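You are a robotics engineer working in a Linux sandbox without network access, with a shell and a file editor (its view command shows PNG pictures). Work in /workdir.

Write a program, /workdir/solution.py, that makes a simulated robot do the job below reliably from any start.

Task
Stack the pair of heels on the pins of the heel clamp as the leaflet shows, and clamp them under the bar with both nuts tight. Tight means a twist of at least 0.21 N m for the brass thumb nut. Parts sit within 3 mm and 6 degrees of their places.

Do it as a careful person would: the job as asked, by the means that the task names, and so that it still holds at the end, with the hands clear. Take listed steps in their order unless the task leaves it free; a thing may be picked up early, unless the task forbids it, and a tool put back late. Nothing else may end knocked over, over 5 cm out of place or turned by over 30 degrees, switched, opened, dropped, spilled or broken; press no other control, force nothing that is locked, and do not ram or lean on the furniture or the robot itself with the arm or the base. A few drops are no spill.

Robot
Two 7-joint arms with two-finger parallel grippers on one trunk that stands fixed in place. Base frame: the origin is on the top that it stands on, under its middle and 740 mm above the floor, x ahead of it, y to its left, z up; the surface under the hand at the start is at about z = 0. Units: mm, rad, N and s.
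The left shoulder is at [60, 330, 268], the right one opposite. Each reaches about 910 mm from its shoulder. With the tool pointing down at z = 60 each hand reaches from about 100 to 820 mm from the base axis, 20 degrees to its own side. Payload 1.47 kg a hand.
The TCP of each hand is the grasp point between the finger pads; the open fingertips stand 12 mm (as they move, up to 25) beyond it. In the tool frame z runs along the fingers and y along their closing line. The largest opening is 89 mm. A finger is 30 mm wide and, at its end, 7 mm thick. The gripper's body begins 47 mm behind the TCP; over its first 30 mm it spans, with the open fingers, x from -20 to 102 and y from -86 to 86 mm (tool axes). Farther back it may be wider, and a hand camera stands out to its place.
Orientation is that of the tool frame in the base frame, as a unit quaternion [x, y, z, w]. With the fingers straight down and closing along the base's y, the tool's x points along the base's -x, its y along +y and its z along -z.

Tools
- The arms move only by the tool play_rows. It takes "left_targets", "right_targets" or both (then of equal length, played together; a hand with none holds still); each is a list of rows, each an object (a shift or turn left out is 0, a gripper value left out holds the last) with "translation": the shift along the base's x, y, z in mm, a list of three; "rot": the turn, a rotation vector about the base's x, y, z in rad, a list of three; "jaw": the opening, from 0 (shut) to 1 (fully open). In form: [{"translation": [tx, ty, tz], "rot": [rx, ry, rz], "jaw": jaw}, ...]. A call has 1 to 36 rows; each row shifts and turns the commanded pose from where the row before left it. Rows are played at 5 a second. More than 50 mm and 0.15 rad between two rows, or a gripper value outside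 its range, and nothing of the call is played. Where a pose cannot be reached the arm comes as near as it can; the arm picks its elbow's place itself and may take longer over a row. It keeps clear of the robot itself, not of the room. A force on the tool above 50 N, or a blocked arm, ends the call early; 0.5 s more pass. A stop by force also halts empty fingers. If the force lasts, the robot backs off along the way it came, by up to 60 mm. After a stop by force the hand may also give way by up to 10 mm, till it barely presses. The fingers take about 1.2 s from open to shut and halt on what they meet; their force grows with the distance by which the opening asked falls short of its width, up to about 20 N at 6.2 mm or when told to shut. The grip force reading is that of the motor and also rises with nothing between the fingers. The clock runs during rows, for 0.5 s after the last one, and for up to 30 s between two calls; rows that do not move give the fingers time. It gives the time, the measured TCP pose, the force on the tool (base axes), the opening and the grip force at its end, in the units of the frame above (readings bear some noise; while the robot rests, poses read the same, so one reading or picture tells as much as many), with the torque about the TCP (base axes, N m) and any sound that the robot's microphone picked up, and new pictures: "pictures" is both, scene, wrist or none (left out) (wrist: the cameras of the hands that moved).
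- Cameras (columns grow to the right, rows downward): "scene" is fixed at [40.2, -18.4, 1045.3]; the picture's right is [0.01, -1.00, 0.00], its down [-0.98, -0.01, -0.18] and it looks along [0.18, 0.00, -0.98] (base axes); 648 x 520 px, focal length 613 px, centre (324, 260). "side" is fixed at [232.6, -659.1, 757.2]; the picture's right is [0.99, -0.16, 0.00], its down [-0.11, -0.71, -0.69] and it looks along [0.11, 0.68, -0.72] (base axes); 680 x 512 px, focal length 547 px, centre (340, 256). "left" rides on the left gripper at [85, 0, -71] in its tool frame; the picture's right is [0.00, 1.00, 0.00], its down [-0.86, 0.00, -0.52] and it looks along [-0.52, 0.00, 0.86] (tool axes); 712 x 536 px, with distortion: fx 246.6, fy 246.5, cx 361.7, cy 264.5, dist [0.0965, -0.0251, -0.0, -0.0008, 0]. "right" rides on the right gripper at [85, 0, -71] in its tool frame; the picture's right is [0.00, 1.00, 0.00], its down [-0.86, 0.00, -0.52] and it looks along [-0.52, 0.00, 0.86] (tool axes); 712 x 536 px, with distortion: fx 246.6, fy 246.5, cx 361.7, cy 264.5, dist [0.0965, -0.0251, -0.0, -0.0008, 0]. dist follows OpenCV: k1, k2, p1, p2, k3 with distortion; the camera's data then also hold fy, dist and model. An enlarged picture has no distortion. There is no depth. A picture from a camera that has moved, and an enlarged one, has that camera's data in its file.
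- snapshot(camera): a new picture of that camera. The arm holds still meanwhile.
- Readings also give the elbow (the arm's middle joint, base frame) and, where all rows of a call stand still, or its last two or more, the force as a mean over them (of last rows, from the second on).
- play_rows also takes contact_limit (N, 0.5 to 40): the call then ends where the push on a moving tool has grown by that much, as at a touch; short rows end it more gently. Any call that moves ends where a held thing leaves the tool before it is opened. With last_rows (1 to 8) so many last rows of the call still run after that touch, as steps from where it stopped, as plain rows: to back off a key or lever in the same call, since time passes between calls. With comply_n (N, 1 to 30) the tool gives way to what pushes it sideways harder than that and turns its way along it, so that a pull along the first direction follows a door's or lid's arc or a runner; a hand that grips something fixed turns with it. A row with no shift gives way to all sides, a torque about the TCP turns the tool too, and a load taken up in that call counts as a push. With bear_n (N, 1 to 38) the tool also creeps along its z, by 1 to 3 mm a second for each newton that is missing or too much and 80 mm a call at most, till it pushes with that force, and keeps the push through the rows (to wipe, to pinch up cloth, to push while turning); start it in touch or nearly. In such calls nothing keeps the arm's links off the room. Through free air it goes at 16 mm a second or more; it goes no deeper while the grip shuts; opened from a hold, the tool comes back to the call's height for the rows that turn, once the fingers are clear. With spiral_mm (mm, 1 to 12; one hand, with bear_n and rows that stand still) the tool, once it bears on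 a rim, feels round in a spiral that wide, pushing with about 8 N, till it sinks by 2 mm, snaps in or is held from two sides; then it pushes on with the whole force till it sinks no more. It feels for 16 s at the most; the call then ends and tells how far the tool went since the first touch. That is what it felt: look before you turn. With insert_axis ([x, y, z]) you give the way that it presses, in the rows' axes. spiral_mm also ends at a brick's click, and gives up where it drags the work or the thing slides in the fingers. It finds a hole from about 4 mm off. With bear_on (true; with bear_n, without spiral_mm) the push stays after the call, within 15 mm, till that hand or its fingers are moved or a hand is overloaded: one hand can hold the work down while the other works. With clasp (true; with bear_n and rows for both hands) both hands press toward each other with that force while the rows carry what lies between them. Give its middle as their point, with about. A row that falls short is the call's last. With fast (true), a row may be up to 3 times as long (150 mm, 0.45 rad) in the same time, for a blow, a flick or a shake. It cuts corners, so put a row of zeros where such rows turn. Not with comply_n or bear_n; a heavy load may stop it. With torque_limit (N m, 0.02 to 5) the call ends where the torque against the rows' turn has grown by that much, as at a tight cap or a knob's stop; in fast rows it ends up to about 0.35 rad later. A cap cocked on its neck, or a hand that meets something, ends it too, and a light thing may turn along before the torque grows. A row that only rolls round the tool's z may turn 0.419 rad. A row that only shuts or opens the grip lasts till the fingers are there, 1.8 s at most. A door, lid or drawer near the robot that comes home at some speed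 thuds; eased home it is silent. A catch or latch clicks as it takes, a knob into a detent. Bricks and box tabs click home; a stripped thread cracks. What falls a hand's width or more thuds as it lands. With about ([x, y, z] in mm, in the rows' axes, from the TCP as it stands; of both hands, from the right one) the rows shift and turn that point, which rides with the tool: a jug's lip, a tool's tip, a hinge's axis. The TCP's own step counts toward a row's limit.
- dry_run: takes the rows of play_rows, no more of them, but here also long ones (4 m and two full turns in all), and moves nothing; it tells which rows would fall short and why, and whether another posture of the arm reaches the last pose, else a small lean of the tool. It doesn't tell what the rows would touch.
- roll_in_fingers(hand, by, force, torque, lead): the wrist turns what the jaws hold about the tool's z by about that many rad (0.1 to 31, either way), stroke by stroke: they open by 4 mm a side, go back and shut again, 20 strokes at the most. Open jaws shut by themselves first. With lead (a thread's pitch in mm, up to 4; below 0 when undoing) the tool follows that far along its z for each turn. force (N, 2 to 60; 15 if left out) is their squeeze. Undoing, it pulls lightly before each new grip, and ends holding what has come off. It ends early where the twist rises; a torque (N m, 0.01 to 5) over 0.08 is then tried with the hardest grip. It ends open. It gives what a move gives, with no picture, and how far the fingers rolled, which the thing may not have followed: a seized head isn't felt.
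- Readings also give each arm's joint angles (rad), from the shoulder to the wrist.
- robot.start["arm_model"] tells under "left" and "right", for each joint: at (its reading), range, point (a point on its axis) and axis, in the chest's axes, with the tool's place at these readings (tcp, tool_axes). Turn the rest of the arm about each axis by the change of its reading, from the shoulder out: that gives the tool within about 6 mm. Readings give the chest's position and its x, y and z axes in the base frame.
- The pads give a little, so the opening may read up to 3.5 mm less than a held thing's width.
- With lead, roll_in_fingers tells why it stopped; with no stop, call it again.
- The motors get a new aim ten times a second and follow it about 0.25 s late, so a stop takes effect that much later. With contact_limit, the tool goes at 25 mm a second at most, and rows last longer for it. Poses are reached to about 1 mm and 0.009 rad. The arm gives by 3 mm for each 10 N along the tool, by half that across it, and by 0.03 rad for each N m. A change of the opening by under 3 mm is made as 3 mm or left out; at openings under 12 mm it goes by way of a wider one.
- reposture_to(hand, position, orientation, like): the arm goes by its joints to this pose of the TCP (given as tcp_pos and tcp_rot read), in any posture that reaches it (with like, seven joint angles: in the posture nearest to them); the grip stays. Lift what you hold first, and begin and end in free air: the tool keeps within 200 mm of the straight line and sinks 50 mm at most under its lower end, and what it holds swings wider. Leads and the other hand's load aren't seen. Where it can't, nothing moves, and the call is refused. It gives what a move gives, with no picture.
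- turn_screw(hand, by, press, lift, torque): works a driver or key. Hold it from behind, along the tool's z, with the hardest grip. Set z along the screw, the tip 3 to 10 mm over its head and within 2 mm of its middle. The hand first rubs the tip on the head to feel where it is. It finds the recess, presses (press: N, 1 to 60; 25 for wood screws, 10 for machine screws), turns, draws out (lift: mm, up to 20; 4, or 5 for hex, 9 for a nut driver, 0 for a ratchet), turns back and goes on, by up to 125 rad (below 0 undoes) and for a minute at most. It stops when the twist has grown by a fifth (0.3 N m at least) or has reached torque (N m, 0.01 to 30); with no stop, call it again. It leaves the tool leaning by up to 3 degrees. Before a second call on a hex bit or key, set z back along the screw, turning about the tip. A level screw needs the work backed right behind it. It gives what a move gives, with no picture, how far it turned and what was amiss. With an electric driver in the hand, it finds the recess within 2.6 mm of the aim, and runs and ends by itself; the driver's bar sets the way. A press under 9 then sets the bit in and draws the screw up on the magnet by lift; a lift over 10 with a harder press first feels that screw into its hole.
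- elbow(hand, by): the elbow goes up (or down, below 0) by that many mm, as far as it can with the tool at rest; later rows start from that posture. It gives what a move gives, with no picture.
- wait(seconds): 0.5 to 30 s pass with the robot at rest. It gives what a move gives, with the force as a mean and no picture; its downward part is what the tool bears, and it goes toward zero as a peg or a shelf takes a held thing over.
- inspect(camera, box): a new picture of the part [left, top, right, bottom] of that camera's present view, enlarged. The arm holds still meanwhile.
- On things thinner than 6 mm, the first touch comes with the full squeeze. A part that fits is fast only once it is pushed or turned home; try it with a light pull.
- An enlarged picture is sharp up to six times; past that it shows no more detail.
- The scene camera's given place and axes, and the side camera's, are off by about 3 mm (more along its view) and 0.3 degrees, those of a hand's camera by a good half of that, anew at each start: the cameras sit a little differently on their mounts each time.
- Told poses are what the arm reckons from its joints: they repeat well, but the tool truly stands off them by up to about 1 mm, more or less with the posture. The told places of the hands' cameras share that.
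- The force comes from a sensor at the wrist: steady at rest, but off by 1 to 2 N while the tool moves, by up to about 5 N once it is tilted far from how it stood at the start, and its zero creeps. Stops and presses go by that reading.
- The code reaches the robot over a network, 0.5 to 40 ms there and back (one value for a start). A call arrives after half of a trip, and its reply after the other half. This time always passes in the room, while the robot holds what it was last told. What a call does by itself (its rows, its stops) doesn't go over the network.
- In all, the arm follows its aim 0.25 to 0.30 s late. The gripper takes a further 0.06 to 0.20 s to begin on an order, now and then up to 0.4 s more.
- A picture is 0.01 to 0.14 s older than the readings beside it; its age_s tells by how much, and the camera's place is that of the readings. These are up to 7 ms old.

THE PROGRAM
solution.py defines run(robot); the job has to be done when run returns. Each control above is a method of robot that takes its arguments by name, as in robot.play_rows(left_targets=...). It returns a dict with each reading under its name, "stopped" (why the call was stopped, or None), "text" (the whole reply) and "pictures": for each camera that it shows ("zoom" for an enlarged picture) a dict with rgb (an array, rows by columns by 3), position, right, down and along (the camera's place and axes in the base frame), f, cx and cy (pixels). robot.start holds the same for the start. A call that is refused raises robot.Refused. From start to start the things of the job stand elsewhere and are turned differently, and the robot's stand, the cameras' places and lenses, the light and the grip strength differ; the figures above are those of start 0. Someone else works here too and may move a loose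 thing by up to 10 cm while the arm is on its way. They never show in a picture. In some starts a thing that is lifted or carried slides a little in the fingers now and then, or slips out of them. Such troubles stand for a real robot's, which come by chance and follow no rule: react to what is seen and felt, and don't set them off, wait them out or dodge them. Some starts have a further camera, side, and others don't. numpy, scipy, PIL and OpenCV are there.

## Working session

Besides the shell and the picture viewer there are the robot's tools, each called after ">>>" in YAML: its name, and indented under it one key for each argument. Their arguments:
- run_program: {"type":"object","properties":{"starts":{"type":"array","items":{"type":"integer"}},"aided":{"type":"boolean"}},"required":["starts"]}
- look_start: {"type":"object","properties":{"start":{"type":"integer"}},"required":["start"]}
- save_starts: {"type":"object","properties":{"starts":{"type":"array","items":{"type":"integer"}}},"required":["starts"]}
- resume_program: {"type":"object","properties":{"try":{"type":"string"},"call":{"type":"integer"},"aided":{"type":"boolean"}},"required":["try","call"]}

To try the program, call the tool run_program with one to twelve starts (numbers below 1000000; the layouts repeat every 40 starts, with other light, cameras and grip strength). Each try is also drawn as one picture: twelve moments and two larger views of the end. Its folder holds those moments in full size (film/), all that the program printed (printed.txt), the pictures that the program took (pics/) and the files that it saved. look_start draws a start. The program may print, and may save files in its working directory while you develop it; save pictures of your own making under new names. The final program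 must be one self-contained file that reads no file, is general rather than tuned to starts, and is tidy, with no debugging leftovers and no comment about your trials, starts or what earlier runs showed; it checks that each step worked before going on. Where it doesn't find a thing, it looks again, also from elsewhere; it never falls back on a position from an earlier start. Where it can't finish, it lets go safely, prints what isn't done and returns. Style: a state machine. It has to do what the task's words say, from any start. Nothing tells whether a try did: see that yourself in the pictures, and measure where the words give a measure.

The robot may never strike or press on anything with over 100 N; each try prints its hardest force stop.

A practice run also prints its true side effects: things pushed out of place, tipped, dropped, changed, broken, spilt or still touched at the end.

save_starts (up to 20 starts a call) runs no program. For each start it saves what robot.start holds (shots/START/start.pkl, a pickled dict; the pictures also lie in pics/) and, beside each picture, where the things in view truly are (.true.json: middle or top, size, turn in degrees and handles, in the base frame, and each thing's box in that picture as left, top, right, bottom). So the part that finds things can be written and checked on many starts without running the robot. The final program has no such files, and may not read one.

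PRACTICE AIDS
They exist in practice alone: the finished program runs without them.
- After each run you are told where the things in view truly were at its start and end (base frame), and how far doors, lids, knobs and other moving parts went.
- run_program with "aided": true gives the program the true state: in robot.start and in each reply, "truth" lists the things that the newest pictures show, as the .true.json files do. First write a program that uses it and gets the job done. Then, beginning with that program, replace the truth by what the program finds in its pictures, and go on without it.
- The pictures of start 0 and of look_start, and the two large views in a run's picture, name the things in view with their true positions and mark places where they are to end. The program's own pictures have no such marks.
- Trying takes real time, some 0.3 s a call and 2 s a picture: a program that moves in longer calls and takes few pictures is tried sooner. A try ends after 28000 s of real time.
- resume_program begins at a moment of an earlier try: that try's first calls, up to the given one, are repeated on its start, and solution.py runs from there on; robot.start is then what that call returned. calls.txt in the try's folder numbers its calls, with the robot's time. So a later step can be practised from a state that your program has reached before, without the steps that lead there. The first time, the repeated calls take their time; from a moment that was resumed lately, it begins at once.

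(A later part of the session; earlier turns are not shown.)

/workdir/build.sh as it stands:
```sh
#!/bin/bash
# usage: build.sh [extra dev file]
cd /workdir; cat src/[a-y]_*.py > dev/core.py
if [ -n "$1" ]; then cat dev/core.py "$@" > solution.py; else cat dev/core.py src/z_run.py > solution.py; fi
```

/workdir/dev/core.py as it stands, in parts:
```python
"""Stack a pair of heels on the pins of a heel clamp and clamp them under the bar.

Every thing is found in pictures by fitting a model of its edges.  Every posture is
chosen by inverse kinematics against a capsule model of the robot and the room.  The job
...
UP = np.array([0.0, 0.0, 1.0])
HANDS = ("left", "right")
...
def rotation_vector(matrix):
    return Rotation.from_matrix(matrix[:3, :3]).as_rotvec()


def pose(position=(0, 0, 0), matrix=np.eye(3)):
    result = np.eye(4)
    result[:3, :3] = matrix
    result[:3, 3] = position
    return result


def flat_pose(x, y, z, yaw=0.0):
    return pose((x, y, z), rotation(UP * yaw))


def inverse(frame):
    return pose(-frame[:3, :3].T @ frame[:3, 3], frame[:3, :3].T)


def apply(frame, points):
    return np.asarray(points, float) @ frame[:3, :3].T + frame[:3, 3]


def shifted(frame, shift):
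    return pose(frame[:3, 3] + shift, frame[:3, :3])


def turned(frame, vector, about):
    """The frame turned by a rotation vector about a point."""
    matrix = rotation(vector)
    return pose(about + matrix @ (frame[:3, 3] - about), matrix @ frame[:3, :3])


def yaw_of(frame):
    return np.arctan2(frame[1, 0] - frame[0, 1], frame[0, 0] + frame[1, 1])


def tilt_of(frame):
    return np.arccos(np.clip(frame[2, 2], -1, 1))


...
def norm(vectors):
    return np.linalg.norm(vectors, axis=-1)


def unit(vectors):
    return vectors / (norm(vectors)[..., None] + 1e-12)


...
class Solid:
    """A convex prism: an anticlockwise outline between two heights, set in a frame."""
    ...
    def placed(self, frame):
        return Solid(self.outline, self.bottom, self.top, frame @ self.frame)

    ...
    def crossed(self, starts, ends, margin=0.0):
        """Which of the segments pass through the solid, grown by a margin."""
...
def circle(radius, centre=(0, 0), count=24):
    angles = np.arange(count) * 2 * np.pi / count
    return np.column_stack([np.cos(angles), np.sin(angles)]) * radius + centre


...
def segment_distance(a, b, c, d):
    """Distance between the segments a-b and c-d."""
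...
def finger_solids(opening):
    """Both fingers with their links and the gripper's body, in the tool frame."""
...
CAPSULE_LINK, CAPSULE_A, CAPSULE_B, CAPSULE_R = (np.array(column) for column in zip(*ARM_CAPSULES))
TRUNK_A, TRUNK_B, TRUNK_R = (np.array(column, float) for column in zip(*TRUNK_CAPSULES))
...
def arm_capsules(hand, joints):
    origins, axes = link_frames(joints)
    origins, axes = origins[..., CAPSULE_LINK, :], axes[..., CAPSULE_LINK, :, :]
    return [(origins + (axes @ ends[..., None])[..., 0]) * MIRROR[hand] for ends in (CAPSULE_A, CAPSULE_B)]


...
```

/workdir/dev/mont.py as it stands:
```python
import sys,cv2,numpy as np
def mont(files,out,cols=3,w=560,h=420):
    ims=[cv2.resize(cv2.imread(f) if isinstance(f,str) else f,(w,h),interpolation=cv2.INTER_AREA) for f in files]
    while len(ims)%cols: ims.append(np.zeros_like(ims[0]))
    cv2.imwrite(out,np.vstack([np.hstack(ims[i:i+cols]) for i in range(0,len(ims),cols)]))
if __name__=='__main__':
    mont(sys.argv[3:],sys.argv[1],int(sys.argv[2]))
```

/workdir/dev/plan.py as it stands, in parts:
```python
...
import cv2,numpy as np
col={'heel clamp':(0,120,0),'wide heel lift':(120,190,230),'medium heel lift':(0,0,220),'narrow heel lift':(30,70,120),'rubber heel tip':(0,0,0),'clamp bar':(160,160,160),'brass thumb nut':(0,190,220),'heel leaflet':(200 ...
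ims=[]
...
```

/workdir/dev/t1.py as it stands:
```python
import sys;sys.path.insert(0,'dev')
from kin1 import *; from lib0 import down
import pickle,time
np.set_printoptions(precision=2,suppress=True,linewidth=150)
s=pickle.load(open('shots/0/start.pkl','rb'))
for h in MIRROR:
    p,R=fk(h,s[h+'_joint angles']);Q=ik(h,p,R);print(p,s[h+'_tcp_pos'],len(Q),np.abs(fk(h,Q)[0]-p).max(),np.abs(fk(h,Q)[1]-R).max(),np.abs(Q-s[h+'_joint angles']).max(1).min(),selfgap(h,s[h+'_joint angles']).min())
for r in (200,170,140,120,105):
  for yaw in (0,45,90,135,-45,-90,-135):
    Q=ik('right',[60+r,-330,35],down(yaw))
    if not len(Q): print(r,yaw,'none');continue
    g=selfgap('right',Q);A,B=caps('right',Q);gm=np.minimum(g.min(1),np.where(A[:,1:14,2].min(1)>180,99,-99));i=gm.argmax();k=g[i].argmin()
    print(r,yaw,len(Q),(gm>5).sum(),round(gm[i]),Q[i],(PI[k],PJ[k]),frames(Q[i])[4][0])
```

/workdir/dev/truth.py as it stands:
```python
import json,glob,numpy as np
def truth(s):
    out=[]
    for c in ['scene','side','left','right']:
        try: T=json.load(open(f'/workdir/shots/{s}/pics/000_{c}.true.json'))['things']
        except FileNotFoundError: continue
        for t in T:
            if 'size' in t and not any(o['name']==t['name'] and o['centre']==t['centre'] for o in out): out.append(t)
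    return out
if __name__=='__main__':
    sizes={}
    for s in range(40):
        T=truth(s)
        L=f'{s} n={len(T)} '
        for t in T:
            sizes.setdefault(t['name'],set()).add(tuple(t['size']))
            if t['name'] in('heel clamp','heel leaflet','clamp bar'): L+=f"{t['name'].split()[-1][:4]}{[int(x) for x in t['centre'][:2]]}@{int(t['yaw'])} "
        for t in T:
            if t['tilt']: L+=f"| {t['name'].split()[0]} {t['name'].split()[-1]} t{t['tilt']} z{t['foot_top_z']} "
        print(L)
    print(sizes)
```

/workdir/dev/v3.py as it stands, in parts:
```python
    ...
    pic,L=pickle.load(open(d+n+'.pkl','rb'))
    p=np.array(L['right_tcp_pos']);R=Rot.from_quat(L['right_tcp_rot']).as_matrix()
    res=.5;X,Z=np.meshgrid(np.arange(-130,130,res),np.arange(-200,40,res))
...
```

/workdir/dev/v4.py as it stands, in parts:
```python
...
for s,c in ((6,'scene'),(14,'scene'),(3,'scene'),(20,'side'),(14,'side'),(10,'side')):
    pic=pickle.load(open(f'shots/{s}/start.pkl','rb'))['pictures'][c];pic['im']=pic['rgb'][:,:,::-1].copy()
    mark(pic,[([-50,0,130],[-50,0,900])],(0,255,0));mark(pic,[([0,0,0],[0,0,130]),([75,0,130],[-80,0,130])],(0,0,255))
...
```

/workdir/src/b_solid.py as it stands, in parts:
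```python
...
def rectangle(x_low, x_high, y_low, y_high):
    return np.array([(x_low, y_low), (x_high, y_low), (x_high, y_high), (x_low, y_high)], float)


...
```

View /workdir/view/a.png

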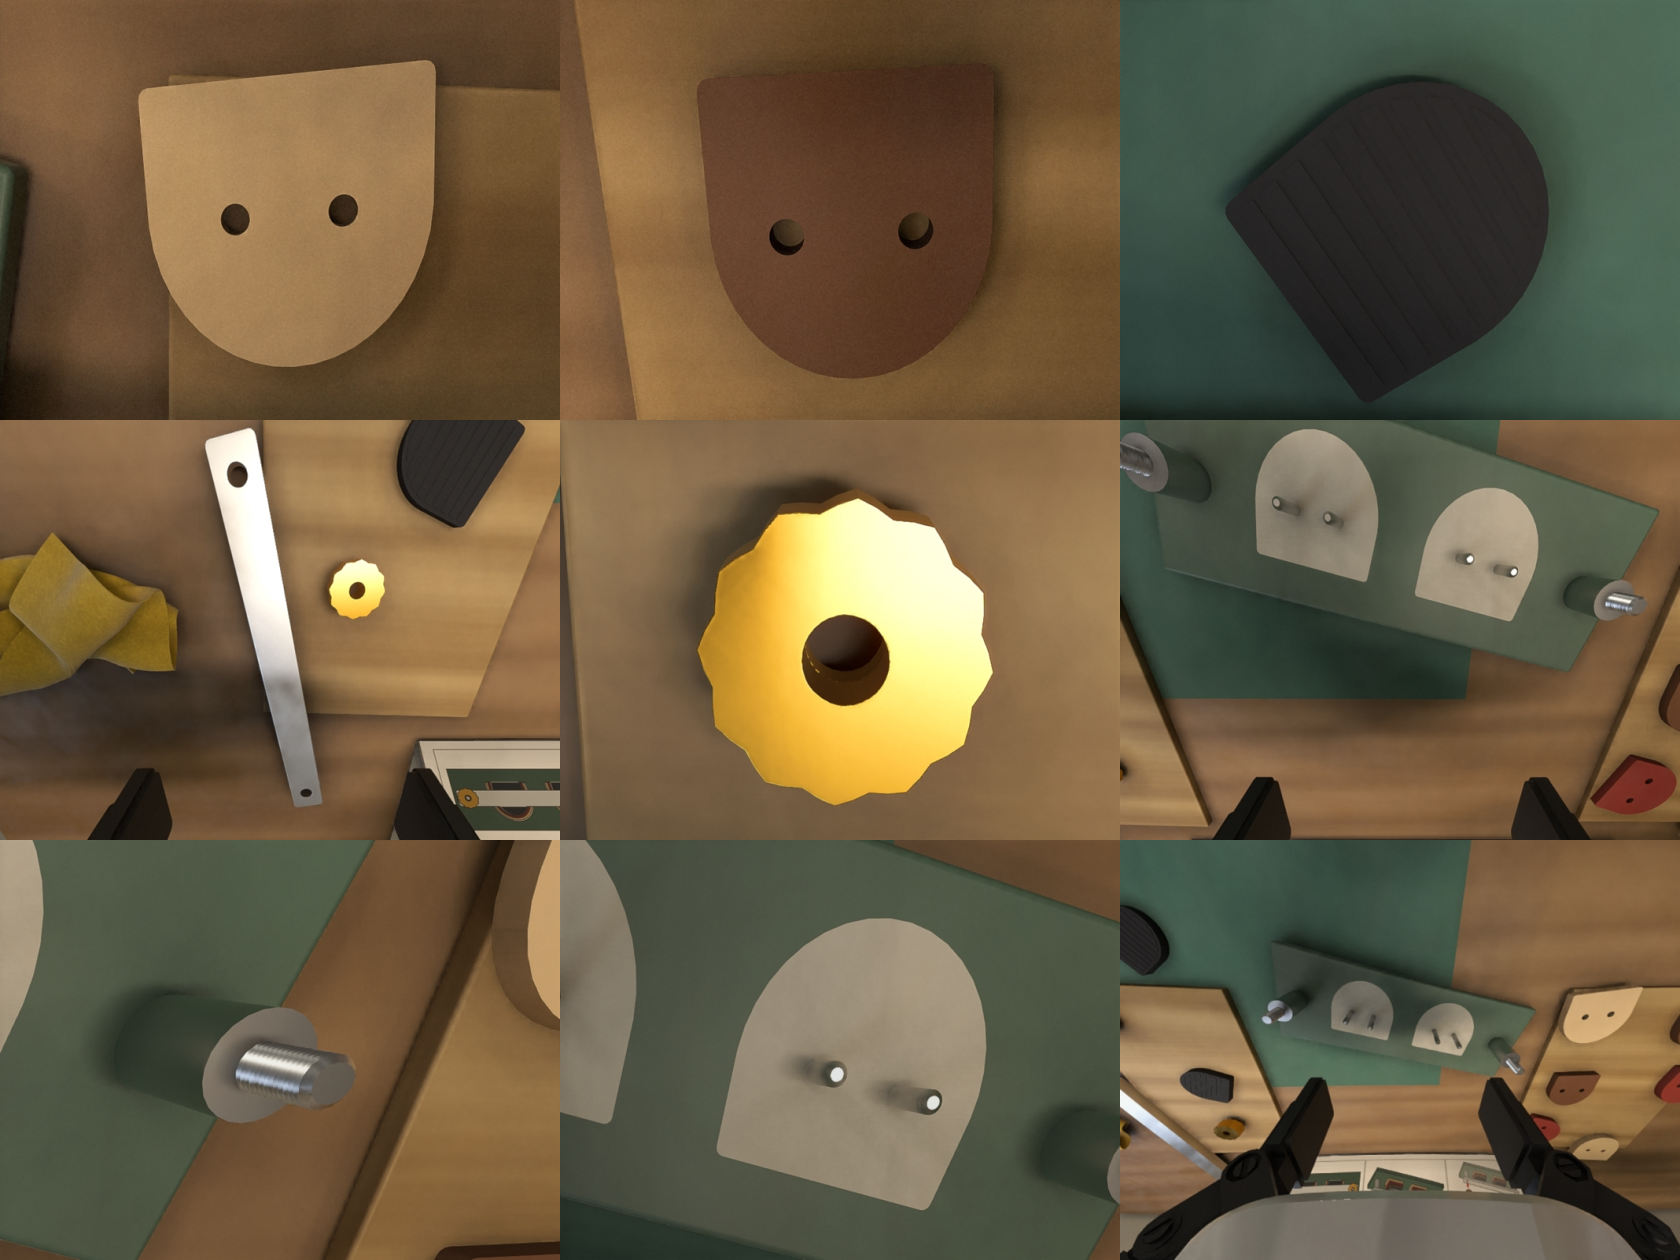

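```bash
cd /workdir; cat > src/d_vision.py <<'E'


# --------------------------------------------------------------------------- vision

class Shape:
    """The edges of a thing and the solids that it fills, in its own frame."""

    def __init__(self, spacing=3.0):
        self.spacing = spacing
        self.solids = []
        self.edges = np.zeros((0, 4, 3))    # point, tangent and the normals of the two faces
        self.weights = np.zeros((0, 2))     # as a silhouette, and with both faces in view

    def line(self, start, end, one, two, weight=1.0, crease=0.4):
        start, end = np.array(start, float), np.array(end, float)
        count = max(1, int(round(norm(end - start) / self.spacing)))
        points = start + (end - start) * (np.arange(count)[:, None] + 0.5) / count
        rows = [(point, unit(end - start), one, two) for point in points]
        self.edges = np.concatenate([self.edges, rows])
        self.weights = np.concatenate([self.weights, [(weight, weight * crease)] * count])
        return self

    def marking(self, outline, height, facing=UP, weight=1.0):
        """A figure drawn on a face, or the mouth of a hole."""
        for a, b in zip(outline, np.roll(outline, -1, 0)):
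            self.line((*a, height), (*b, height), facing, facing, weight, 1.0)
        return self

    def prism(self, outline, bottom, top, weights=(1.0, 1.0, 1.0), core=None):
        """weights: of the lower rim, the upright edges and the upper rim; core: a convex outline within."""
        solid = Solid(outline, bottom, top)
        self.solids.append(solid if core is None else Solid(core, bottom, top))
        sides = solid.normals[:-2]
        for a, b, side, before in zip(outline, np.roll(outline, -1, 0), sides, np.roll(sides, 1, 0)):
            self.line((*a, bottom), (*b, bottom), side, -UP, weights[0])
            self.line((*a, bottom), (*a, top), side, before, weights[1], 0.0)
            self.line((*a, top), (*b, top), side, UP, weights[2])
        return self

    def placed_solids(self, frame):
        return [solid.placed(frame) for solid in self.solids]

    def corners(self, frame=np.eye(4)):
        return apply(frame, np.vstack([solid.corners for solid in self.solids]))

    def seen_edges(self, frame, eye):
        """Points, tangents and weights of the edges that the thing shows to an eye."""
        eye = apply(inverse(frame), eye)
        facing = np.einsum("nk,njk->nj", eye - self.edges[:, 0], self.edges[:, 2:]) > 0
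        weights = np.where(facing.all(1), self.weights[:, 1], self.weights[:, 0]) * facing.any(1)
        edges, weights = self.edges[weights > 0], weights[weights > 0]
        free = np.ones(len(edges), bool)
        for solid in self.solids if len(self.solids) > 1 else ():
            free &= ~solid.crossed(eye, edges[:, 0], -0.25)
        return apply(frame, edges[free, 0]), edges[free, 1] @ frame[:3, :3].T, weights[free]


class View:
    """A picture, the place of its camera and what stands in front of that camera."""

    def __init__(self, picture, shift=np.zeros(3), solids=(), capsules=None):
        self.levels = [np.asarray(picture["rgb"], np.float32)]
        for _ in range(4):
            self.levels.append(cv2.pyrDown(self.levels[-1]))
        self.levels[0] = cv2.GaussianBlur(self.levels[0], (0, 0), 0.7)
        self.size = np.array(self.levels[0].shape[1::-1])
        self.eye = np.array(picture["position"], float) + shift
        self.axes = np.array([picture["right"], picture["down"], picture["along"]], float)
        self.focal = np.array([picture["f"], picture.get("fy", picture["f"])], float)
        self.centre = np.array([picture["cx"], picture["cy"]], float)
        self.distortion = picture.get("dist") or (0.0,) * 5
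        self.solids, self.capsules = list(solids), capsules

    def project(self, points):
        """Pixel places of points; those behind or far beside the camera land far outside."""
        local = (points - self.eye) @ self.axes.T
        x, y = np.moveaxis(local[..., :2] / np.maximum(local[..., 2:], 1.0), -1, 0)
        k1, k2, p1, p2, k3 = self.distortion
        r2 = x * x + y * y
        scale = 1 + r2 * (k1 + r2 * (k2 + r2 * k3))
        bent = np.stack([x * scale + 2 * p1 * x * y + p2 * (r2 + 2 * x * x),
                         y * scale + 2 * p2 * x * y + p1 * (r2 + 2 * y * y)], -1)
        return np.where(((r2 < 2.9) & (local[..., 2] > 1))[..., None], self.centre + self.focal * bent, -1e4)

    def frames(self, points, border=3):
        places = self.project(points)
        return ((places > border) & (places < self.size - border)).all(-1)

    def shows(self, points, solids=()):
        """Which points lie in the picture with nothing in front of them."""
        shown = self.frames(points)
        for solid in self.solids + list(solids):
            shown &= ~solid.crossed(self.eye, points, 0.3)
        if self.capsules is not None:
            a, b, radii = self.capsules
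            shown &= (segment_distance(self.eye, points[:, None], a, b) > radii).all(1)
        return shown

    def pixel_size(self, point):
        return max((point - self.eye) @ self.axes[2], 30.0) / self.focal[0]

    def colours(self, points, step=0.0):
        """The colours at a two-dimensional array of points, blurred to suit a step in mm."""
        pixels = step / self.pixel_size(points.reshape(-1, 3).mean(0))
        level = int(np.clip(np.log2(max(pixels, 1.0)) + 0.3, 0, len(self.levels) - 1))
        places = ((self.project(points) - 0.5) / 2 ** level).astype(np.float32)
        return cv2.remap(self.levels[level], places, None, cv2.INTER_LINEAR, borderMode=cv2.BORDER_REPLICATE)


def contrast_weight(contrast):
    """From 0 where the colour hardly changes to 1 at a plain edge."""
    return contrast ** 2 / (contrast ** 2 + 0.035 ** 2)


def edge_evidence(view, shape, frame, reach, solids):
    """For each edge point in view: its normal, and the offsets and strengths of the edges along that."""
    points, tangents, weights = shape.seen_edges(frame, view.eye)
    whole = weights.sum()
    normals = np.cross(tangents, unit(points - view.eye))
    shown = view.shows(points, solids) & (norm(normals) > 0.2)
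    points, tangents, normals, weights = points[shown], tangents[shown], unit(normals[shown]), weights[shown]
    if not len(points):
        return None
    step = max(reach / 7, 0.8 * view.pixel_size(frame[:3, 3]))
    offsets = step * np.arange(-9, 10)
    lines = points[:, None] + offsets[:, None] * normals[:, None]
    along = min(1.5 * step, 1.0)
    colours = np.mean([view.colours(lines + k * along * tangents[:, None], step) for k in (-1, 0, 1)], 0)
    slopes = norm(colours[:, 2:] - colours[:, :-2])
    before, here, after = slopes[:, :-2], slopes[:, 1:-1], slopes[:, 2:]
    peaks = (here > before) & (here >= after)
    places = offsets[2:-2] + step * np.where(peaks, (after - before) / (4 * here - 2 * after - 2 * before + 1e-6), 0)
    strengths = peaks * contrast_weight(here / (norm(colours[:, 2:-2]) + 60))
    strengths *= np.sqrt(here / (cv2.dilate(here, np.ones((1, 7))) + 1e-6))
    return points, normals, weights, places, strengths, np.full(len(points), step), weights.sum() / whole


@dataclass
class Fit:
    frame: np.ndarray
    support: float = 0.0        # the share of the edges in view that the picture bears out
    seen: float = 0.0           # the share of the edges that is in view
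    spread: np.ndarray = None   # how unsure the six freedoms are


def fit(shape, guess, views, spread, reach=4.0, solids=(), prior=None):
    """Move a shape from a guess onto the edges in the pictures.

    spread: how far it may well lie from the prior (the guess if none is given), along and about the base axes."""
    frame, prior = guess, guess if prior is None else prior
    stiffness = np.diag(np.array(spread, float) ** -2)
    finest = max(0.5, 1.6 * min(view.pixel_size(guess[:3, 3]) for view in views))
    for reach in np.geomspace(max(reach, finest), finest, 2 + int(1.5 * np.log2(max(reach / finest, 1)))):
        evidence = [found for found in (edge_evidence(view, shape, frame, reach, solids) for view in views) if found]
        if not evidence:
            return Fit(frame)
        *columns, seen = zip(*evidence)
        points, normals, weights, places, strengths, steps = (np.concatenate(column) for column in columns)
        levers = np.column_stack([normals, np.cross(points - frame[:3, 3], normals)])
        strayed = np.r_[frame[:3, 3] - prior[:3, 3], rotation_vector(frame @ inverse(prior))]
        change = np.zeros(6)
        for width in np.linspace(0.55, 0.3, 4):
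            widths = np.maximum(width * reach, steps)
            shares = strengths * np.exp(-0.5 * ((places - (levers @ change)[:, None]) / widths[:, None]) ** 2)
            total = shares.sum(1)
            aims = (shares * places).sum(1) / (total + 1e-9)
            trust = weights * total / (total + 0.2) / (2 * widths) ** 2
            information = levers.T * trust @ levers + stiffness
            change = np.linalg.solve(information, levers.T @ (trust * aims) - stiffness @ strayed)
        frame = shifted(turned(frame, change[3:], frame[:3, 3]), change[:3])
    support = weights @ shares.max(1) / weights.sum()
    return Fit(frame, support, max(seen), np.sqrt(np.diag(np.linalg.inv(information))))


def edge_directions(colours):
    """For each cell the doubled direction of its edge, as a vector as long as the edge is plain."""
    gx, gy = (cv2.Sobel(colours, cv2.CV_32F, dx, 1 - dx, scale=0.25) for dx in (1, 0))
    xx, yy, xy = (gx * gx).sum(2), (gy * gy).sum(2), (gx * gy).sum(2)
    size = np.sqrt(xx + yy)
    ridge = (size / (cv2.dilate(size, np.ones((3, 3))) + 1e-6)) ** 2
    scale = ridge * contrast_weight(0.6 * size / (norm(colours) + 60)) / (xx + yy + 1e-6)
    return np.dstack([(yy - xx) * scale, -2 * xy * scale])


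def search(view, shape, rests, centre, radius, cell, tint=None):
    """Slide a shape, in each of its resting poses, over a level square about a centre.

    tint tells which colours the thing may have.  Gives (score, pose) for the best places."""
    height = np.mean([rest[2, 3] for rest in rests])
    outlines = []
    count = int(radius / cell)

    def level_grid(cells):
        steps = np.arange(-cells, cells + 1) * cell
        return np.dstack([*np.meshgrid(centre[0] + steps, centre[1] + steps), np.full((len(steps),) * 2, height)])

    grid = level_grid(count)
    allowed = view.frames(grid).astype(np.float32)
    if tint is not None:
        allowed *= np.clip(2.5 * cv2.blur(tint(view.colours(grid, cell)).astype(np.float32), (int(16 / cell),) * 2), 0, 1)
    if allowed.max() < 0.9:
        return []
    for rest in rests:
        points, tangents, weights = shape.seen_edges(shifted(rest, (*centre[:2], 0)), view.eye)
        rays = points - view.eye
        flat = view.eye + rays * ((height - view.eye[2]) / rays[:, 2:])
        normals = np.cross(tangents, rays)
        outlines.append(((flat[:, :2] - centre[:2]) / cell, 2 * np.arctan2(normals[:, 0], -normals[:, 1]), weights))
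    half = int(min(max(np.abs(cells).max() for cells, _, _ in outlines), 150)) + 2
    ground = level_grid(count + half)
    directions = edge_directions(view.colours(ground, cell)) * view.frames(ground)[..., None]
    scores = []
    for cells, angles, weights in outlines:
        template = np.zeros((2 * half + 1, 2 * half + 1, 2), np.float32)
        columns, rows = np.clip(np.rint(cells).astype(int) + half, 0, 2 * half).T
        np.add.at(template, (rows, columns), np.column_stack([np.cos(angles), np.sin(angles)]) * weights[:, None])
        scores.append(cv2.matchTemplate(directions, template / np.float32(weights.sum()), cv2.TM_CCORR) * allowed)
    scores = np.array(scores)
    best = scores.max(0)
    found = []
    for row, column in zip(*np.nonzero((best == cv2.dilate(best, np.ones((int(24 / cell),) * 2))) & (best > 0.15))):
        near = scores[:, max(row - 3, 0):row + 4, max(column - 3, 0):column + 4]
        for k in np.argsort(-near.max((1, 2)))[:3]:
            r, c = np.unravel_index(near[k].argmax(), near[k].shape)
            place = grid[max(row - 3, 0) + r, max(column - 3, 0) + c]
            found.append((near[k].max(), shifted(rests[k], (*place[:2], 0))))
    return sorted(found, key=lambda item: -item[0])
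E
cat > dev/vis.py <<'E'
import sys;sys.path.insert(0,'/workdir/dev')
from core import *
import pickle,time,glob
from truth import truth
from mont import mont
np.set_printoptions(precision=2,suppress=True,linewidth=170)
def draw(view,shape,frame,im=None,col=(0,255,0),solids=(),scale=1):
    if im is None: im=cv2.resize(np.clip(view.levels[0],0,255).astype(np.uint8)[:,:,::-1].copy(),None,fx=scale,fy=scale,interpolation=cv2.INTER_CUBIC)
    p,t,w=shape.seen_edges(frame,view.eye); ok=view.shows(p,solids)
    for a,b,k in zip(view.project(p-t*.3),view.project(p+t*.3),ok):
        if a[0]>-1000 and b[0]>-1000: cv2.line(im,tuple(np.rint((a*scale-.5)*16).astype(int).tolist()),tuple(np.rint((b*scale-.5)*16).astype(int).tolist()),col if k else (0,0,255),1,cv2.LINE_AA,4)
    return im
def show(f): return np.r_[f[:3,3],np.degrees(yaw_of(f)),np.degrees(tilt_of(f))]
def load(p): return pickle.load(open(p,'rb'))
E
cat > dev/col.py <<'E'
from vis import *
D={}
for s in range(40):
    st=load(f'shots/{s}/start.pkl');T=truth(s)
    for c,pic in st['pictures'].items():
        caps=[arm_capsules(h,np.array(st[h+'_joint angles'])) for h in HANDS]
        keep=[CAPSULE_LINK<(6 if h==c else 9) for h in HANDS]
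        a=np.vstack([k[0][m] for k,m in zip(caps,keep)]+[TRUNK_A[:3]]);b=np.vstack([k[1][m] for k,m in zip(caps,keep)]+[TRUNK_B[:3]]);r=np.r_[CAPSULE_R[keep[0]],CAPSULE_R[keep[1]],TRUNK_R[:3]]+12
        sol=[x.placed(pose(st[c+'_tcp_pos'],Rotation.from_quat(st[c+'_tcp_rot']).as_matrix())) for x in finger_solids(89)] if c in HANDS else []
        v=View(pic,solids=sol,capsules=(a,b,r))
        for t in T:
            if t['name'] in('heel leaflet','heel clamp','label feeder'):continue
            P=np.array(t['centre'][:2]+[t['foot_top_z'][1]-(0 if not t['tilt'] else 5)])+np.c_[circle(8,count=12),np.zeros(12)]
            if v.shows(P).all() and (P[0]-v.eye)@-UP/norm(P[0]-v.eye)>.55:
                D.setdefault(t['name'],[]).append(np.r_[np.median(v.colours(P[None])[0],0),s,['scene','side','left','right'].index(c)])
im=np.full((800,1600,3),255,np.uint8)
cols={'wide heel lift':(0,160,255),'medium heel lift':(0,0,255),'narrow heel lift':(20,60,120),'rubber heel tip':(0,0,0),'clamp bar':(255,0,0),'brass thumb nut':(0,200,0),'lift board':(200,200,200),'clamp parts board':(200,200,200),'yellow cloth':(255,0,255)}
for k,v in D.items():
    v=np.array(v);R,G,B=(v[:,:3]+4).T
    f=np.c_[np.log(R/G),np.log(G/B),R]
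    print(k,len(v),*[np.percentile(f[:,i],[0,3,50,97,100]) for i in range(3)])
    for x,y,z in f:
        cv2.circle(im,(int(150+x*500),int(700-y*300)),3,cols[k],-1);cv2.circle(im,(int(950+x*500),int(780-z*3)),3,cols[k],-1)
cv2.imwrite('view/a.png',im)
E
./build.sh dev/t1.py; export PYTHONPATH=dev; python3 dev/col.py
```

```text
Traceback (most recent call last):
  File "/workdir/dev/col.py", line 1, in <module>
    from vis import *
  File "/workdir/dev/vis.py", line 2, in <module>
    from core import *
  File "/workdir/dev/core.py", line 12, in <module>
    import cv2
ModuleNotFoundError: No module named 'cv2'
```

View /workdir/view/a.png

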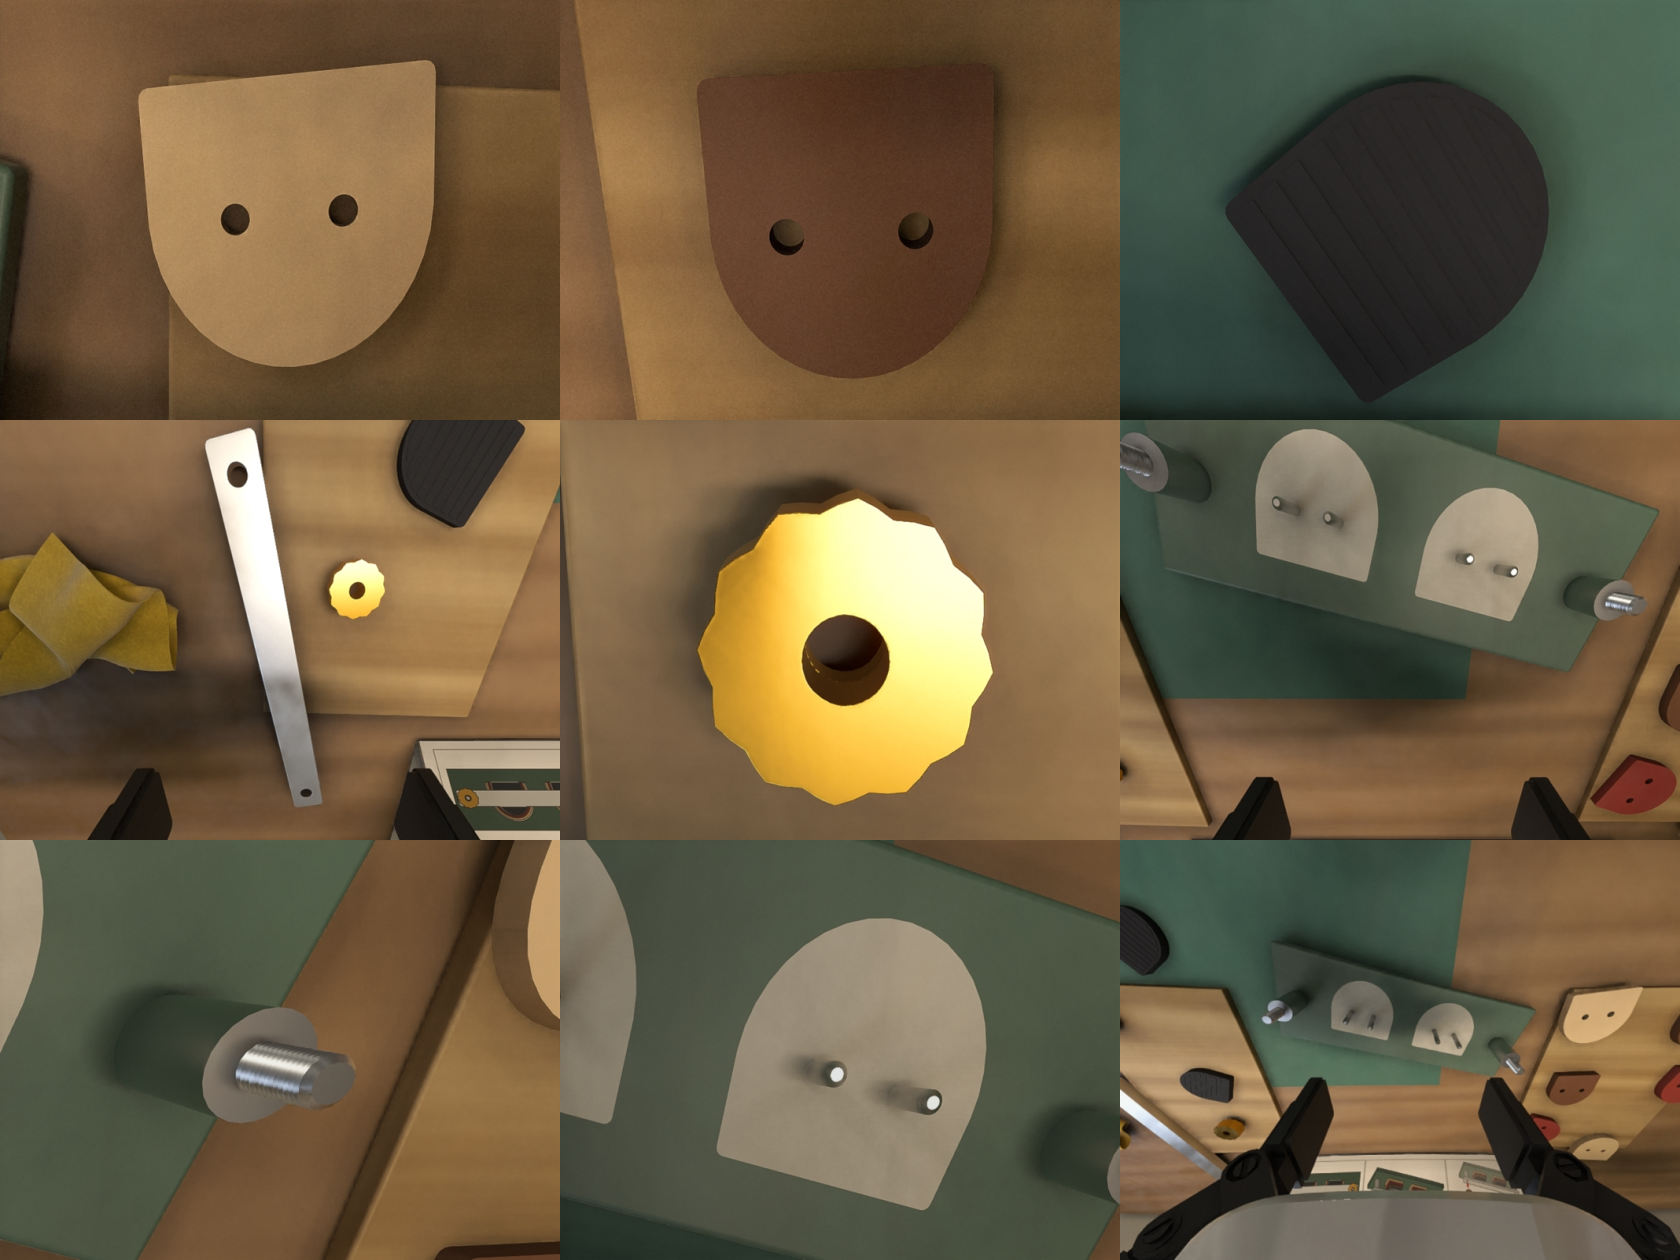

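```bash
cd /workdir; python3 dev/col.py
```

```text
Traceback (most recent call last):
  File "/workdir/dev/col.py", line 10, in <module>
    v=View(pic,solids=sol,capsules=(a,b,r))
  File "/workdir/dev/core.py", line 513, in __init__
    self.distortion = picture.get("dist") or (0.0,) * 5
                      ^^^^^^^^^^^^^^^^^^^^^^^^^^^^^^^^^
ValueError: The truth value of an array with more than one element is ambiguous. Use a.any() or a.all()
```

```bash
cd /workdir; sed -i 's/self.distortion = picture.get("dist") or (0.0,) \* 5/self.distortion = picture.get("dist", (0.0,) * 5)/' src/d_vision.py; ./build.sh dev/t1.py; python3 dev/col.py; python3 -c "
import pickle
s=pickle.load(open('shots/5/start.pkl','rb'))
for c,p in s['pictures'].items(): print(c,{k:v for k,v in p.items() if k!='rgb'},p['rgb'].shape)
p=pickle.load(open('runs/005_start0/part1.pkl','rb'))[0];print({k:v for k,v in p.items() if k!='rgb'})
import numpy as np
for i in range(40):
  s=pickle.load(open(f'shots/{i}/start.pkl','rb'));p=s['pictures']['right']
  if i<8:print(p['f'],p['fy'],p['cx'],p['cy'],p['dist'],p['rgb'].shape,s['pictures']['scene']['rgb'].shape,s['pictures']['scene'].get('dist'))
"
```

```text
wide heel lift 175 [0.1  0.14 0.2  0.27 0.33] [0.2  0.24 0.32 0.42 0.47] [114.02 128.78 181.51 240.08 258.23]
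medium heel lift 219 [0.61 0.67 0.79 0.93 1.02] [0.05 0.08 0.17 0.27 0.35] [ 81.35  97.78 128.37 175.23 195.06]
narrow heel lift 175 [0.29 0.32 0.39 0.49 0.57] [0.18 0.22 0.31 0.46 0.52] [ 71.85  80.7  103.69 141.04 160.65]
rubber heel tip 154 [-0.02  0.02  0.07  0.15  0.2 ] [-0.08 -0.06  0.03  0.11  0.14] [32.4  36.17 47.17 58.51 68.37]
clamp bar 84 [-0.01 -0.    0.04  0.12  0.16] [-0.04 -0.03  0.04  0.13  0.15] [107.3  115.38 194.53 258.48 258.64]
brass thumb nut 221 [-0.    0.04  0.3   0.4   0.5 ] [0.06 0.42 1.03 1.32 1.5 ] [ 65.52  78.84 135.65 257.4  258.57]
lift board 101 [0.19 0.21 0.27 0.66 0.71] [0.18 0.24 0.44 0.55 0.59] [ 88.77  98.25 140.8  189.19 198.61]
clamp parts board 80 [0.04 0.1  0.23 0.29 0.33] [0.02 0.1  0.4  0.49 1.04] [ 44.05  56.91 154.31 198.55 231.95]
scene {'position': array([ 408.6, -221.4, 1050.1]), 'right': array([-0.1628,  0.9867,  0.    ]), 'down': array([ 0.973 ,  0.1605, -0.1657]), 'along': array([-0.1635, -0.027 , -0.9862]), 'f': 668.0, 'cx': 324.0, 'cy': 260.0, 'age_s': 0.052} (520, 648, 3)
right {'position': array([ 287.5, -502.2,  422. ]), 'right': array([ 5.0e-04,  1.0e+00, -1.5e-03]), 'down': array([8.562e-01, 3.000e-04, 5.166e-01]), 'along': array([ 0.5166, -0.0015, -0.8562]), 'f': 246.6, 'cx': 361.7, 'cy': 264.5, 'fy': 246.5, 'dist': array([ 0.0965, -0.0251, -0.    , -0.0008,  0.    ]), 'model': 'radial', 'age_s': 0.036} (536, 712, 3)
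left {'position': array([306.7, -29.8, 395.8]), 'right': array([-3.0e-04,  1.0e+00, -1.5e-03]), 'down': array([0.856, 0.001, 0.517]), 'along': array([ 0.517 , -0.0012, -0.856 ]), 'f': 246.6, 'cx': 361.7, 'cy': 264.5, 'fy': 246.5, 'dist': array([ 0.0965, -0.0251, -0.    , -0.0008,  0.    ]), 'model': 'radial', 'age_s': 0.038} (536, 712, 3)
side {'position': array([   51.2, -1016.4,   657.3]), 'right': array([ 0.9537, -0.3006,  0.    ]), 'down': array([-0.1814, -0.5756, -0.7973]), 'along': array([ 0.2397,  0.7604, -0.6036]), 'f': 580.6, 'cx': 340.0, 'cy': 256.0, 'age_s': 0.094} (512, 680, 3)
{'position': array([182. , 194.9, 180.6]), 'right': array([-0.0391,  0.9977, -0.0566]), 'down': array([0.8659, 0.062 , 0.4964]), 'along': array([ 0.4987, -0.0296, -0.8663]), 'f': 912.5, 'cx': 293.1, 'cy': 730.3, 'age_s': 0.026}
246.6 246.5 361.7 264.5 [ 0.0965 -0.0251 -0.     -0.0008  0.    ] (536, 712, 3) (520, 648, 3) None
246.6 246.5 361.7 264.5 [ 0.0965 -0.0251 -0.     -0.0008  0.    ] (536, 712, 3) (520, 648, 3) None
246.6 246.5 361.7 264.5 [ 0.0965 -0.0251 -0.     -0.0008  0.    ] (536, 712, 3) (520, 648, 3) None
246.6 246.5 361.7 264.5 [ 0.0965 -0.0251 -0.     -0.0008  0.    ] (536, 712, 3) (520, 648, 3) None
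246.6 246.5 361.7 264.5 [ 0.0965 -0.0251 -0.     -0.0008  0.    ] (536, 712, 3) (520, 648, 3) None
246.6 246.5 361.7 264.5 [ 0.0965 -0.0251 -0.     -0.0008  0.    ] (536, 712, 3) (520, 648, 3) None
246.6 246.5 361.7 264.5 [ 0.0965 -0.0251 -0.     -0.0008  0.    ] (536, 712, 3) (520, 648, 3) None
246.6 246.5 361.7 264.5 [ 0.0965 -0.0251 -0.     -0.0008  0.    ] (536, 712, 3) (520, 648, 3) None
```

```bash
cd /workdir; cat > dev/bund.py <<'E'
# bundle fit of the clamp's dimensions + camera mount
from vis import *
from scipy.optimize import least_squares
def heel_outline(a,b,flat=-24.,taper=1.,r=2.,n=24):
    t=np.linspace(0,np.pi,n+1);nose=np.c_[a*np.cos(t),b*np.sin(t)]
    w=a-taper;c=np.array([(-w,flat+r),(-w+.3*r,flat+.3*r),(-w+r,flat)])
    return np.vstack([nose,c,c[::-1]*[-1,1]])
P0=dict(st=44,ma=31,mb=33,mf=-24,mt=1,mz=10,px=11,pr=2.5,ptr=1.5,pz=38,sx=106,postr=9,postz=42,sr=4,str=3,sz=65,L=125,W=45,py=0,sy=0,my=0,platez=9.5,wy=0)
def groups(p):
    G={}
    def S():return Shape(1e9)
    g=G['mark']=Shape(3.3)
    for s in(-1,1):g.marking(heel_outline(p['ma'],p['mb'],p['mf'],p['mt'])+[s*p['st'],p['my']],p['mz'])
    g=G['pintop']=S();h=G['pin']=Shape(4.1)
    for s in(-1,1):
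        for k in(-1,1):
            c=(s*p['st']+k*p['px'],p['py']);g.marking(circle(p['ptr'],c,12),p['pz']);h.prism(circle(p['pr'],c,24),12,35,(0,1,0))
    g=G['posttop']=S();h=G['post']=Shape(4.1);i=G['studtop']=S();j=G['stud']=Shape(4.1)
    for s in(-1,1):
        c=(s*p['sx'],p['sy']);g.marking(circle(p['postr'],c,32),p['postz']);h.prism(circle(p['postr'],c,32),12,40,(0,1,0));i.marking(circle(p['str'],c,16),p['sz']);j.prism(circle(p['sr'],c),44,62,(0,1,0))
    G['plate']=Shape(7.3).marking(rectangle(-p['L'],p['L'],p['wy']-p['W'],p['wy']+p['W']),p['platez'])
    return G
block=[Solid(circle(8.5,(s*106,0)),10,41) for s in(-1,1)]+[Solid(circle(3.5,(s*106,0)),42,63) for s in(-1,1)]
d='runs/005_start0/';names=[f'clamp{i}' for i in range(4)]+[f'{a}{k}_{s}' for a in('stud','pins') for k in range(4) for s in(1,-1)]
data=[]
for n in names:
    try:pic,rd=load(d+n+'.pkl')
    except Exception:continue
    h=min(HANDS,key=lambda h:norm(np.array(rd[h+'_tcp_pos'])-pic['position']))
    tool=pose(rd[h+'_tcp_pos'],Rotation.from_quat(rd[h+'_tcp_rot']).as_matrix())
    data.append((n,View(pic,solids=[s.placed(tool) for s in finger_solids(rd[h+'_opening'])]),tool,h))
print(len(data),set(x[3] for x in data))
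allsh=Shape();G=groups(P0)
for g in G.values(): allsh.edges=np.concatenate([allsh.edges,g.edges]);allsh.weights=np.concatenate([allsh.weights,g.weights])
F0=flat_pose(199,7,0,np.radians(76));frames=[]
for n,v,tool,h in data:
    f=fit(allsh,F0,[v],(3,3,3,.005,.005,.02),3,[b.placed(F0) for b in block]);frames.append(f.frame);print(n,show(f.frame),round(f.support,2),'tool',np.round(np.degrees(np.arctan2(tool[1,0],tool[0,0]))),tool[:3,3])
p=dict(P0)
free=[k for k in P0 if k not in('py','mz')]
for it in range(4):
    G=groups(p);obs=[]
    for i,(n,v,tool,h) in enumerate(data):
        for name,g in G.items():
            e=edge_evidence(v,g,frames[i],1.0,[b.placed(frames[i]) for b in block])
            if e is None:continue
            pts,nr,w,pl,stg,stp,_=e;sh=stg*np.exp(-.5*(pl/(.6 if it<2 else .4))**2);k=sh.argmax(1);ok=sh.max(1)>.25
            loc=apply(inverse(frames[i]),pts);idx=norm(loc[:,None]-g.edges[None,:,0]).argmin(1)
            if ok.any():obs.append((i,name,idx[ok],nr[ok],(pts+nr*pl[np.arange(len(k)),k][:,None])[ok]))
    def res(x,full=False):
        q=dict(p);q.update(zip(free,x));G=groups(q) if not full or 1 else 0;out=[]
        return G
    base=groups(p);dG={}
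    for k in free:
        q=dict(p);q[k]+=.001;Gq=groups(q);dG[k]={n:(Gq[n].edges[:,0]-base[n].edges[:,0])/.001 for n in base}
    rows=[];r=[];lab=[]
    for i,name,idx,nr,tg in obs:
        P=apply(frames[i],base[name].edges[idx,0]);J=np.zeros((len(idx),len(free)+6*len(data)))
        for a,k in enumerate(free):J[:,a]=((dG[k][name][idx]@frames[i][:3,:3].T)*nr).sum(1)
        J[:,len(free)+6*i:][:,:6]=np.c_[nr,np.cross(P-frames[i][:3,3],nr)];rows.append(J);r.append(((tg-P)*nr).sum(1));lab+=[name]*len(idx)
    J=np.vstack(rows);r=np.concatenate(r);lab=np.array(lab);x=np.zeros(J.shape[1])
    pri=np.r_[np.full(len(free),1/2.**2),np.tile([1/9,1/9,1/9,1/.004**2,1/.004**2,1/.02**2],len(data))]
    pri[free.index('px')]=1e5
    off=np.r_[[p[k]-P0[k] for k in free],np.concatenate([np.r_[f[:3,3]-F0[:3,3],rotation_vector(f@inverse(F0))] for f in frames])]
    for _ in range(10):
        e=r-J@x;w=1/(1+(e/.1)**2)/.15**2;x=np.linalg.solve(J.T*w@J+np.diag(pri),J.T@(w*r)-pri*off)
    for a,k in enumerate(free):p[k]+=x[a]
    frames=[shifted(turned(f,c[3:],f[:3,3]),c[:3]) for f,c in zip(frames,x[len(free):].reshape(-1,6))]
    print({k:round(float(v),2) for k,v in p.items()})
print({str(n):(int((lab==n).sum()),round(float(np.median(np.abs(e[lab==n]))),3)) for n in set(lab)})
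for (n,v,tool,h),f in zip(data,frames):print(n,show(f))
ims=[]
for i in(0,4,5,12):
    im=None
    for g in groups(p).values(): im=draw(data[i][1],g,frames[i],im)
    ims.append(im)
mont(ims,'view/a.png',2,890,674)
E
python3 dev/bund.py
```

```text
20 {'right'}
clamp0 [198.68   7.82   0.61  76.07   0.08] 0.72 tool 180.0 [288.9   7.2 129.7]
clamp1 [199.58   7.98   0.75  76.09   0.23] 0.71 tool 180.0 [198.9   6.8 130. ]
clamp2 [198.79   7.72   1.26  76.07   0.09] 0.72 tool 180.0 [269.3 -62.7 110.1]
clamp3 [198.88   7.69   1.2   76.02   0.32] 0.69 tool -180.0 [269.2  77.3 109.8]
stud0_1 [198.85   8.85  -0.97  76.01   0.28] 0.45 tool 180.0 [288.9   7.2 129.7]
stud0_-1 [199.25   8.49   0.87  75.98   0.06] 0.67 tool 180.0 [288.9   7.2 129.7]
stud1_1 [199.71   7.11   1.65  76.48   0.18] 0.57 tool 180.0 [198.9   6.8 130. ]
stud1_-1 [198.33   8.77   1.02  76.58   0.12] 0.52 tool 180.0 [198.9   6.8 130. ]
stud2_1 [198.99   8.02   0.57  76.16   0.04] 0.59 tool 180.0 [269.3 -62.7 110.1]
stud2_-1 [200.06   7.46  -2.35  75.32   0.47] 0.55 tool 180.0 [269.3 -62.7 110.1]
stud3_1 [199.75   7.82  -0.92  76.18   0.19] 0.6 tool -180.0 [269.2  77.3 109.8]
stud3_-1 [198.72   7.78   1.01  76.25   0.11] 0.77 tool -180.0 [269.2  77.3 109.8]
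pins0_1 [198.98   7.93   1.16  76.01   0.19] 0.66 tool 180.0 [288.9   7.2 129.7]
pins0_-1 [199.01   7.87   1.19  75.94   0.07] 0.77 tool 180.0 [288.9   7.2 129.7]
pins1_1 [198.89   7.86   1.83  75.92   0.25] 0.77 tool 180.0 [198.9   6.8 130. ]
pins1_-1 [199.17   7.9    1.58  75.88   0.09] 0.75 tool 180.0 [198.9   6.8 130. ]
pins2_1 [198.84   8.01   1.05  76.03   0.33] 0.67 tool 180.0 [269.3 -62.7 110.1]
pins2_-1 [198.84   7.81   1.51  75.98   0.15] 0.72 tool 180.0 [269.3 -62.7 110.1]
pins3_1 [198.8    7.91   1.31  76.06   0.24] 0.67 tool -180.0 [269.2  77.3 109.8]
pins3_-1 [199.01   7.54   0.78  75.77   0.08] 0.66 tool -180.0 [269.2  77.3 109.8]
{'st': 44.05, 'ma': 31.07, 'mb': 33.03, 'mf': -24.18, 'mt': 0.87, 'mz': 10.0, 'px': 11.0, 'pr': 2.49, 'ptr': 1.35, 'pz': 37.8, 'sx': 105.15, 'postr': 9.03, 'postz': 42.13, 'sr': 3.96, 'str': 2.77, 'sz': 64.88, 'L': 124.77, 'W': 44.77, 'py': 0.0, 'sy': 0.03, 'my': 0.05, 'platez': 8.99, 'wy': -0.02}
{'st': 44.06, 'ma': 31.08, 'mb': 33.03, 'mf': -24.19, 'mt': 0.87, 'mz': 10.0, 'px': 11.0, 'pr': 2.49, 'ptr': 1.35, 'pz': 37.8, 'sx': 105.18, 'postr': 9.03, 'postz': 42.13, 'sr': 3.95, 'str': 2.72, 'sz': 64.96, 'L': 124.77, 'W': 44.74, 'py': 0.0, 'sy': 0.02, 'my': 0.06, 'platez': 9.01, 'wy': -0.05}
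{'st': 44.05, 'ma': 31.08, 'mb': 33.02, 'mf': -24.19, 'mt': 0.87, 'mz': 10.0, 'px': 11.0, 'pr': 2.49, 'ptr': 1.35, 'pz': 37.8, 'sx': 105.18, 'postr': 9.03, 'postz': 42.13, 'sr': 3.96, 'str': 2.71, 'sz': 64.94, 'L': 124.76, 'W': 44.71, 'py': 0.0, 'sy': 0.03, 'my': 0.06, 'platez': 9.03, 'wy': -0.07}
{'st': 44.05, 'ma': 31.08, 'mb': 33.02, 'mf': -24.19, 'mt': 0.87, 'mz': 10.0, 'px': 11.0, 'pr': 2.49, 'ptr': 1.35, 'pz': 37.8, 'sx': 105.18, 'postr': 9.03, 'postz': 42.13, 'sr': 3.96, 'str': 2.7, 'sz': 64.93, 'L': 124.75, 'W': 44.7, 'py': 0.0, 'sy': 0.02, 'my': 0.06, 'platez': 9.04, 'wy': -0.08}
{'pintop': (434, 0.026), 'stud': (58, 0.058), 'pin': (343, 0.019), 'post': (158, 0.036), 'mark': (1156, 0.019), 'studtop': (36, 0.189), 'posttop': (312, 0.02), 'plate': (440, 0.069)}
clamp0 [198.71   7.83   1.31  76.09   0.23]
clamp1 [199.24   7.97   1.5   76.09   0.22]
clamp2 [198.83   7.76   1.34  76.08   0.23]
clamp3 [198.96   7.65   1.19  76.09   0.27]
stud0_1 [199.1    8.05   1.2   76.15   0.16]
stud0_-1 [198.77   7.69   0.69  76.15   0.05]
stud1_1 [199.34   7.77   1.88  76.25   0.1 ]
stud1_-1 [198.2    8.31   1.71  76.54   0.2 ]
stud2_1 [198.77   7.31   1.53  76.08   0.14]
stud2_-1 [198.81   7.87   1.15  76.09   0.14]
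stud3_1 [198.93   7.68   1.15  76.1    0.28]
stud3_-1 [198.88   7.7    1.01  76.08   0.21]
pins0_1 [198.97   7.88   1.24  76.1    0.14]
pins0_-1 [198.91   7.94   1.17  76.13   0.19]
pins1_1 [199.14   7.84   1.55  76.07   0.13]
pins1_-1 [199.22   7.93   1.24  76.06   0.21]
pins2_1 [198.79   7.8    1.42  76.09   0.17]
pins2_-1 [198.82   7.93   1.36  76.08   0.19]
pins3_1 [198.81   7.79   1.1   76.1    0.18]
pins3_-1 [198.88   7.67   0.94  76.     0.16]
```

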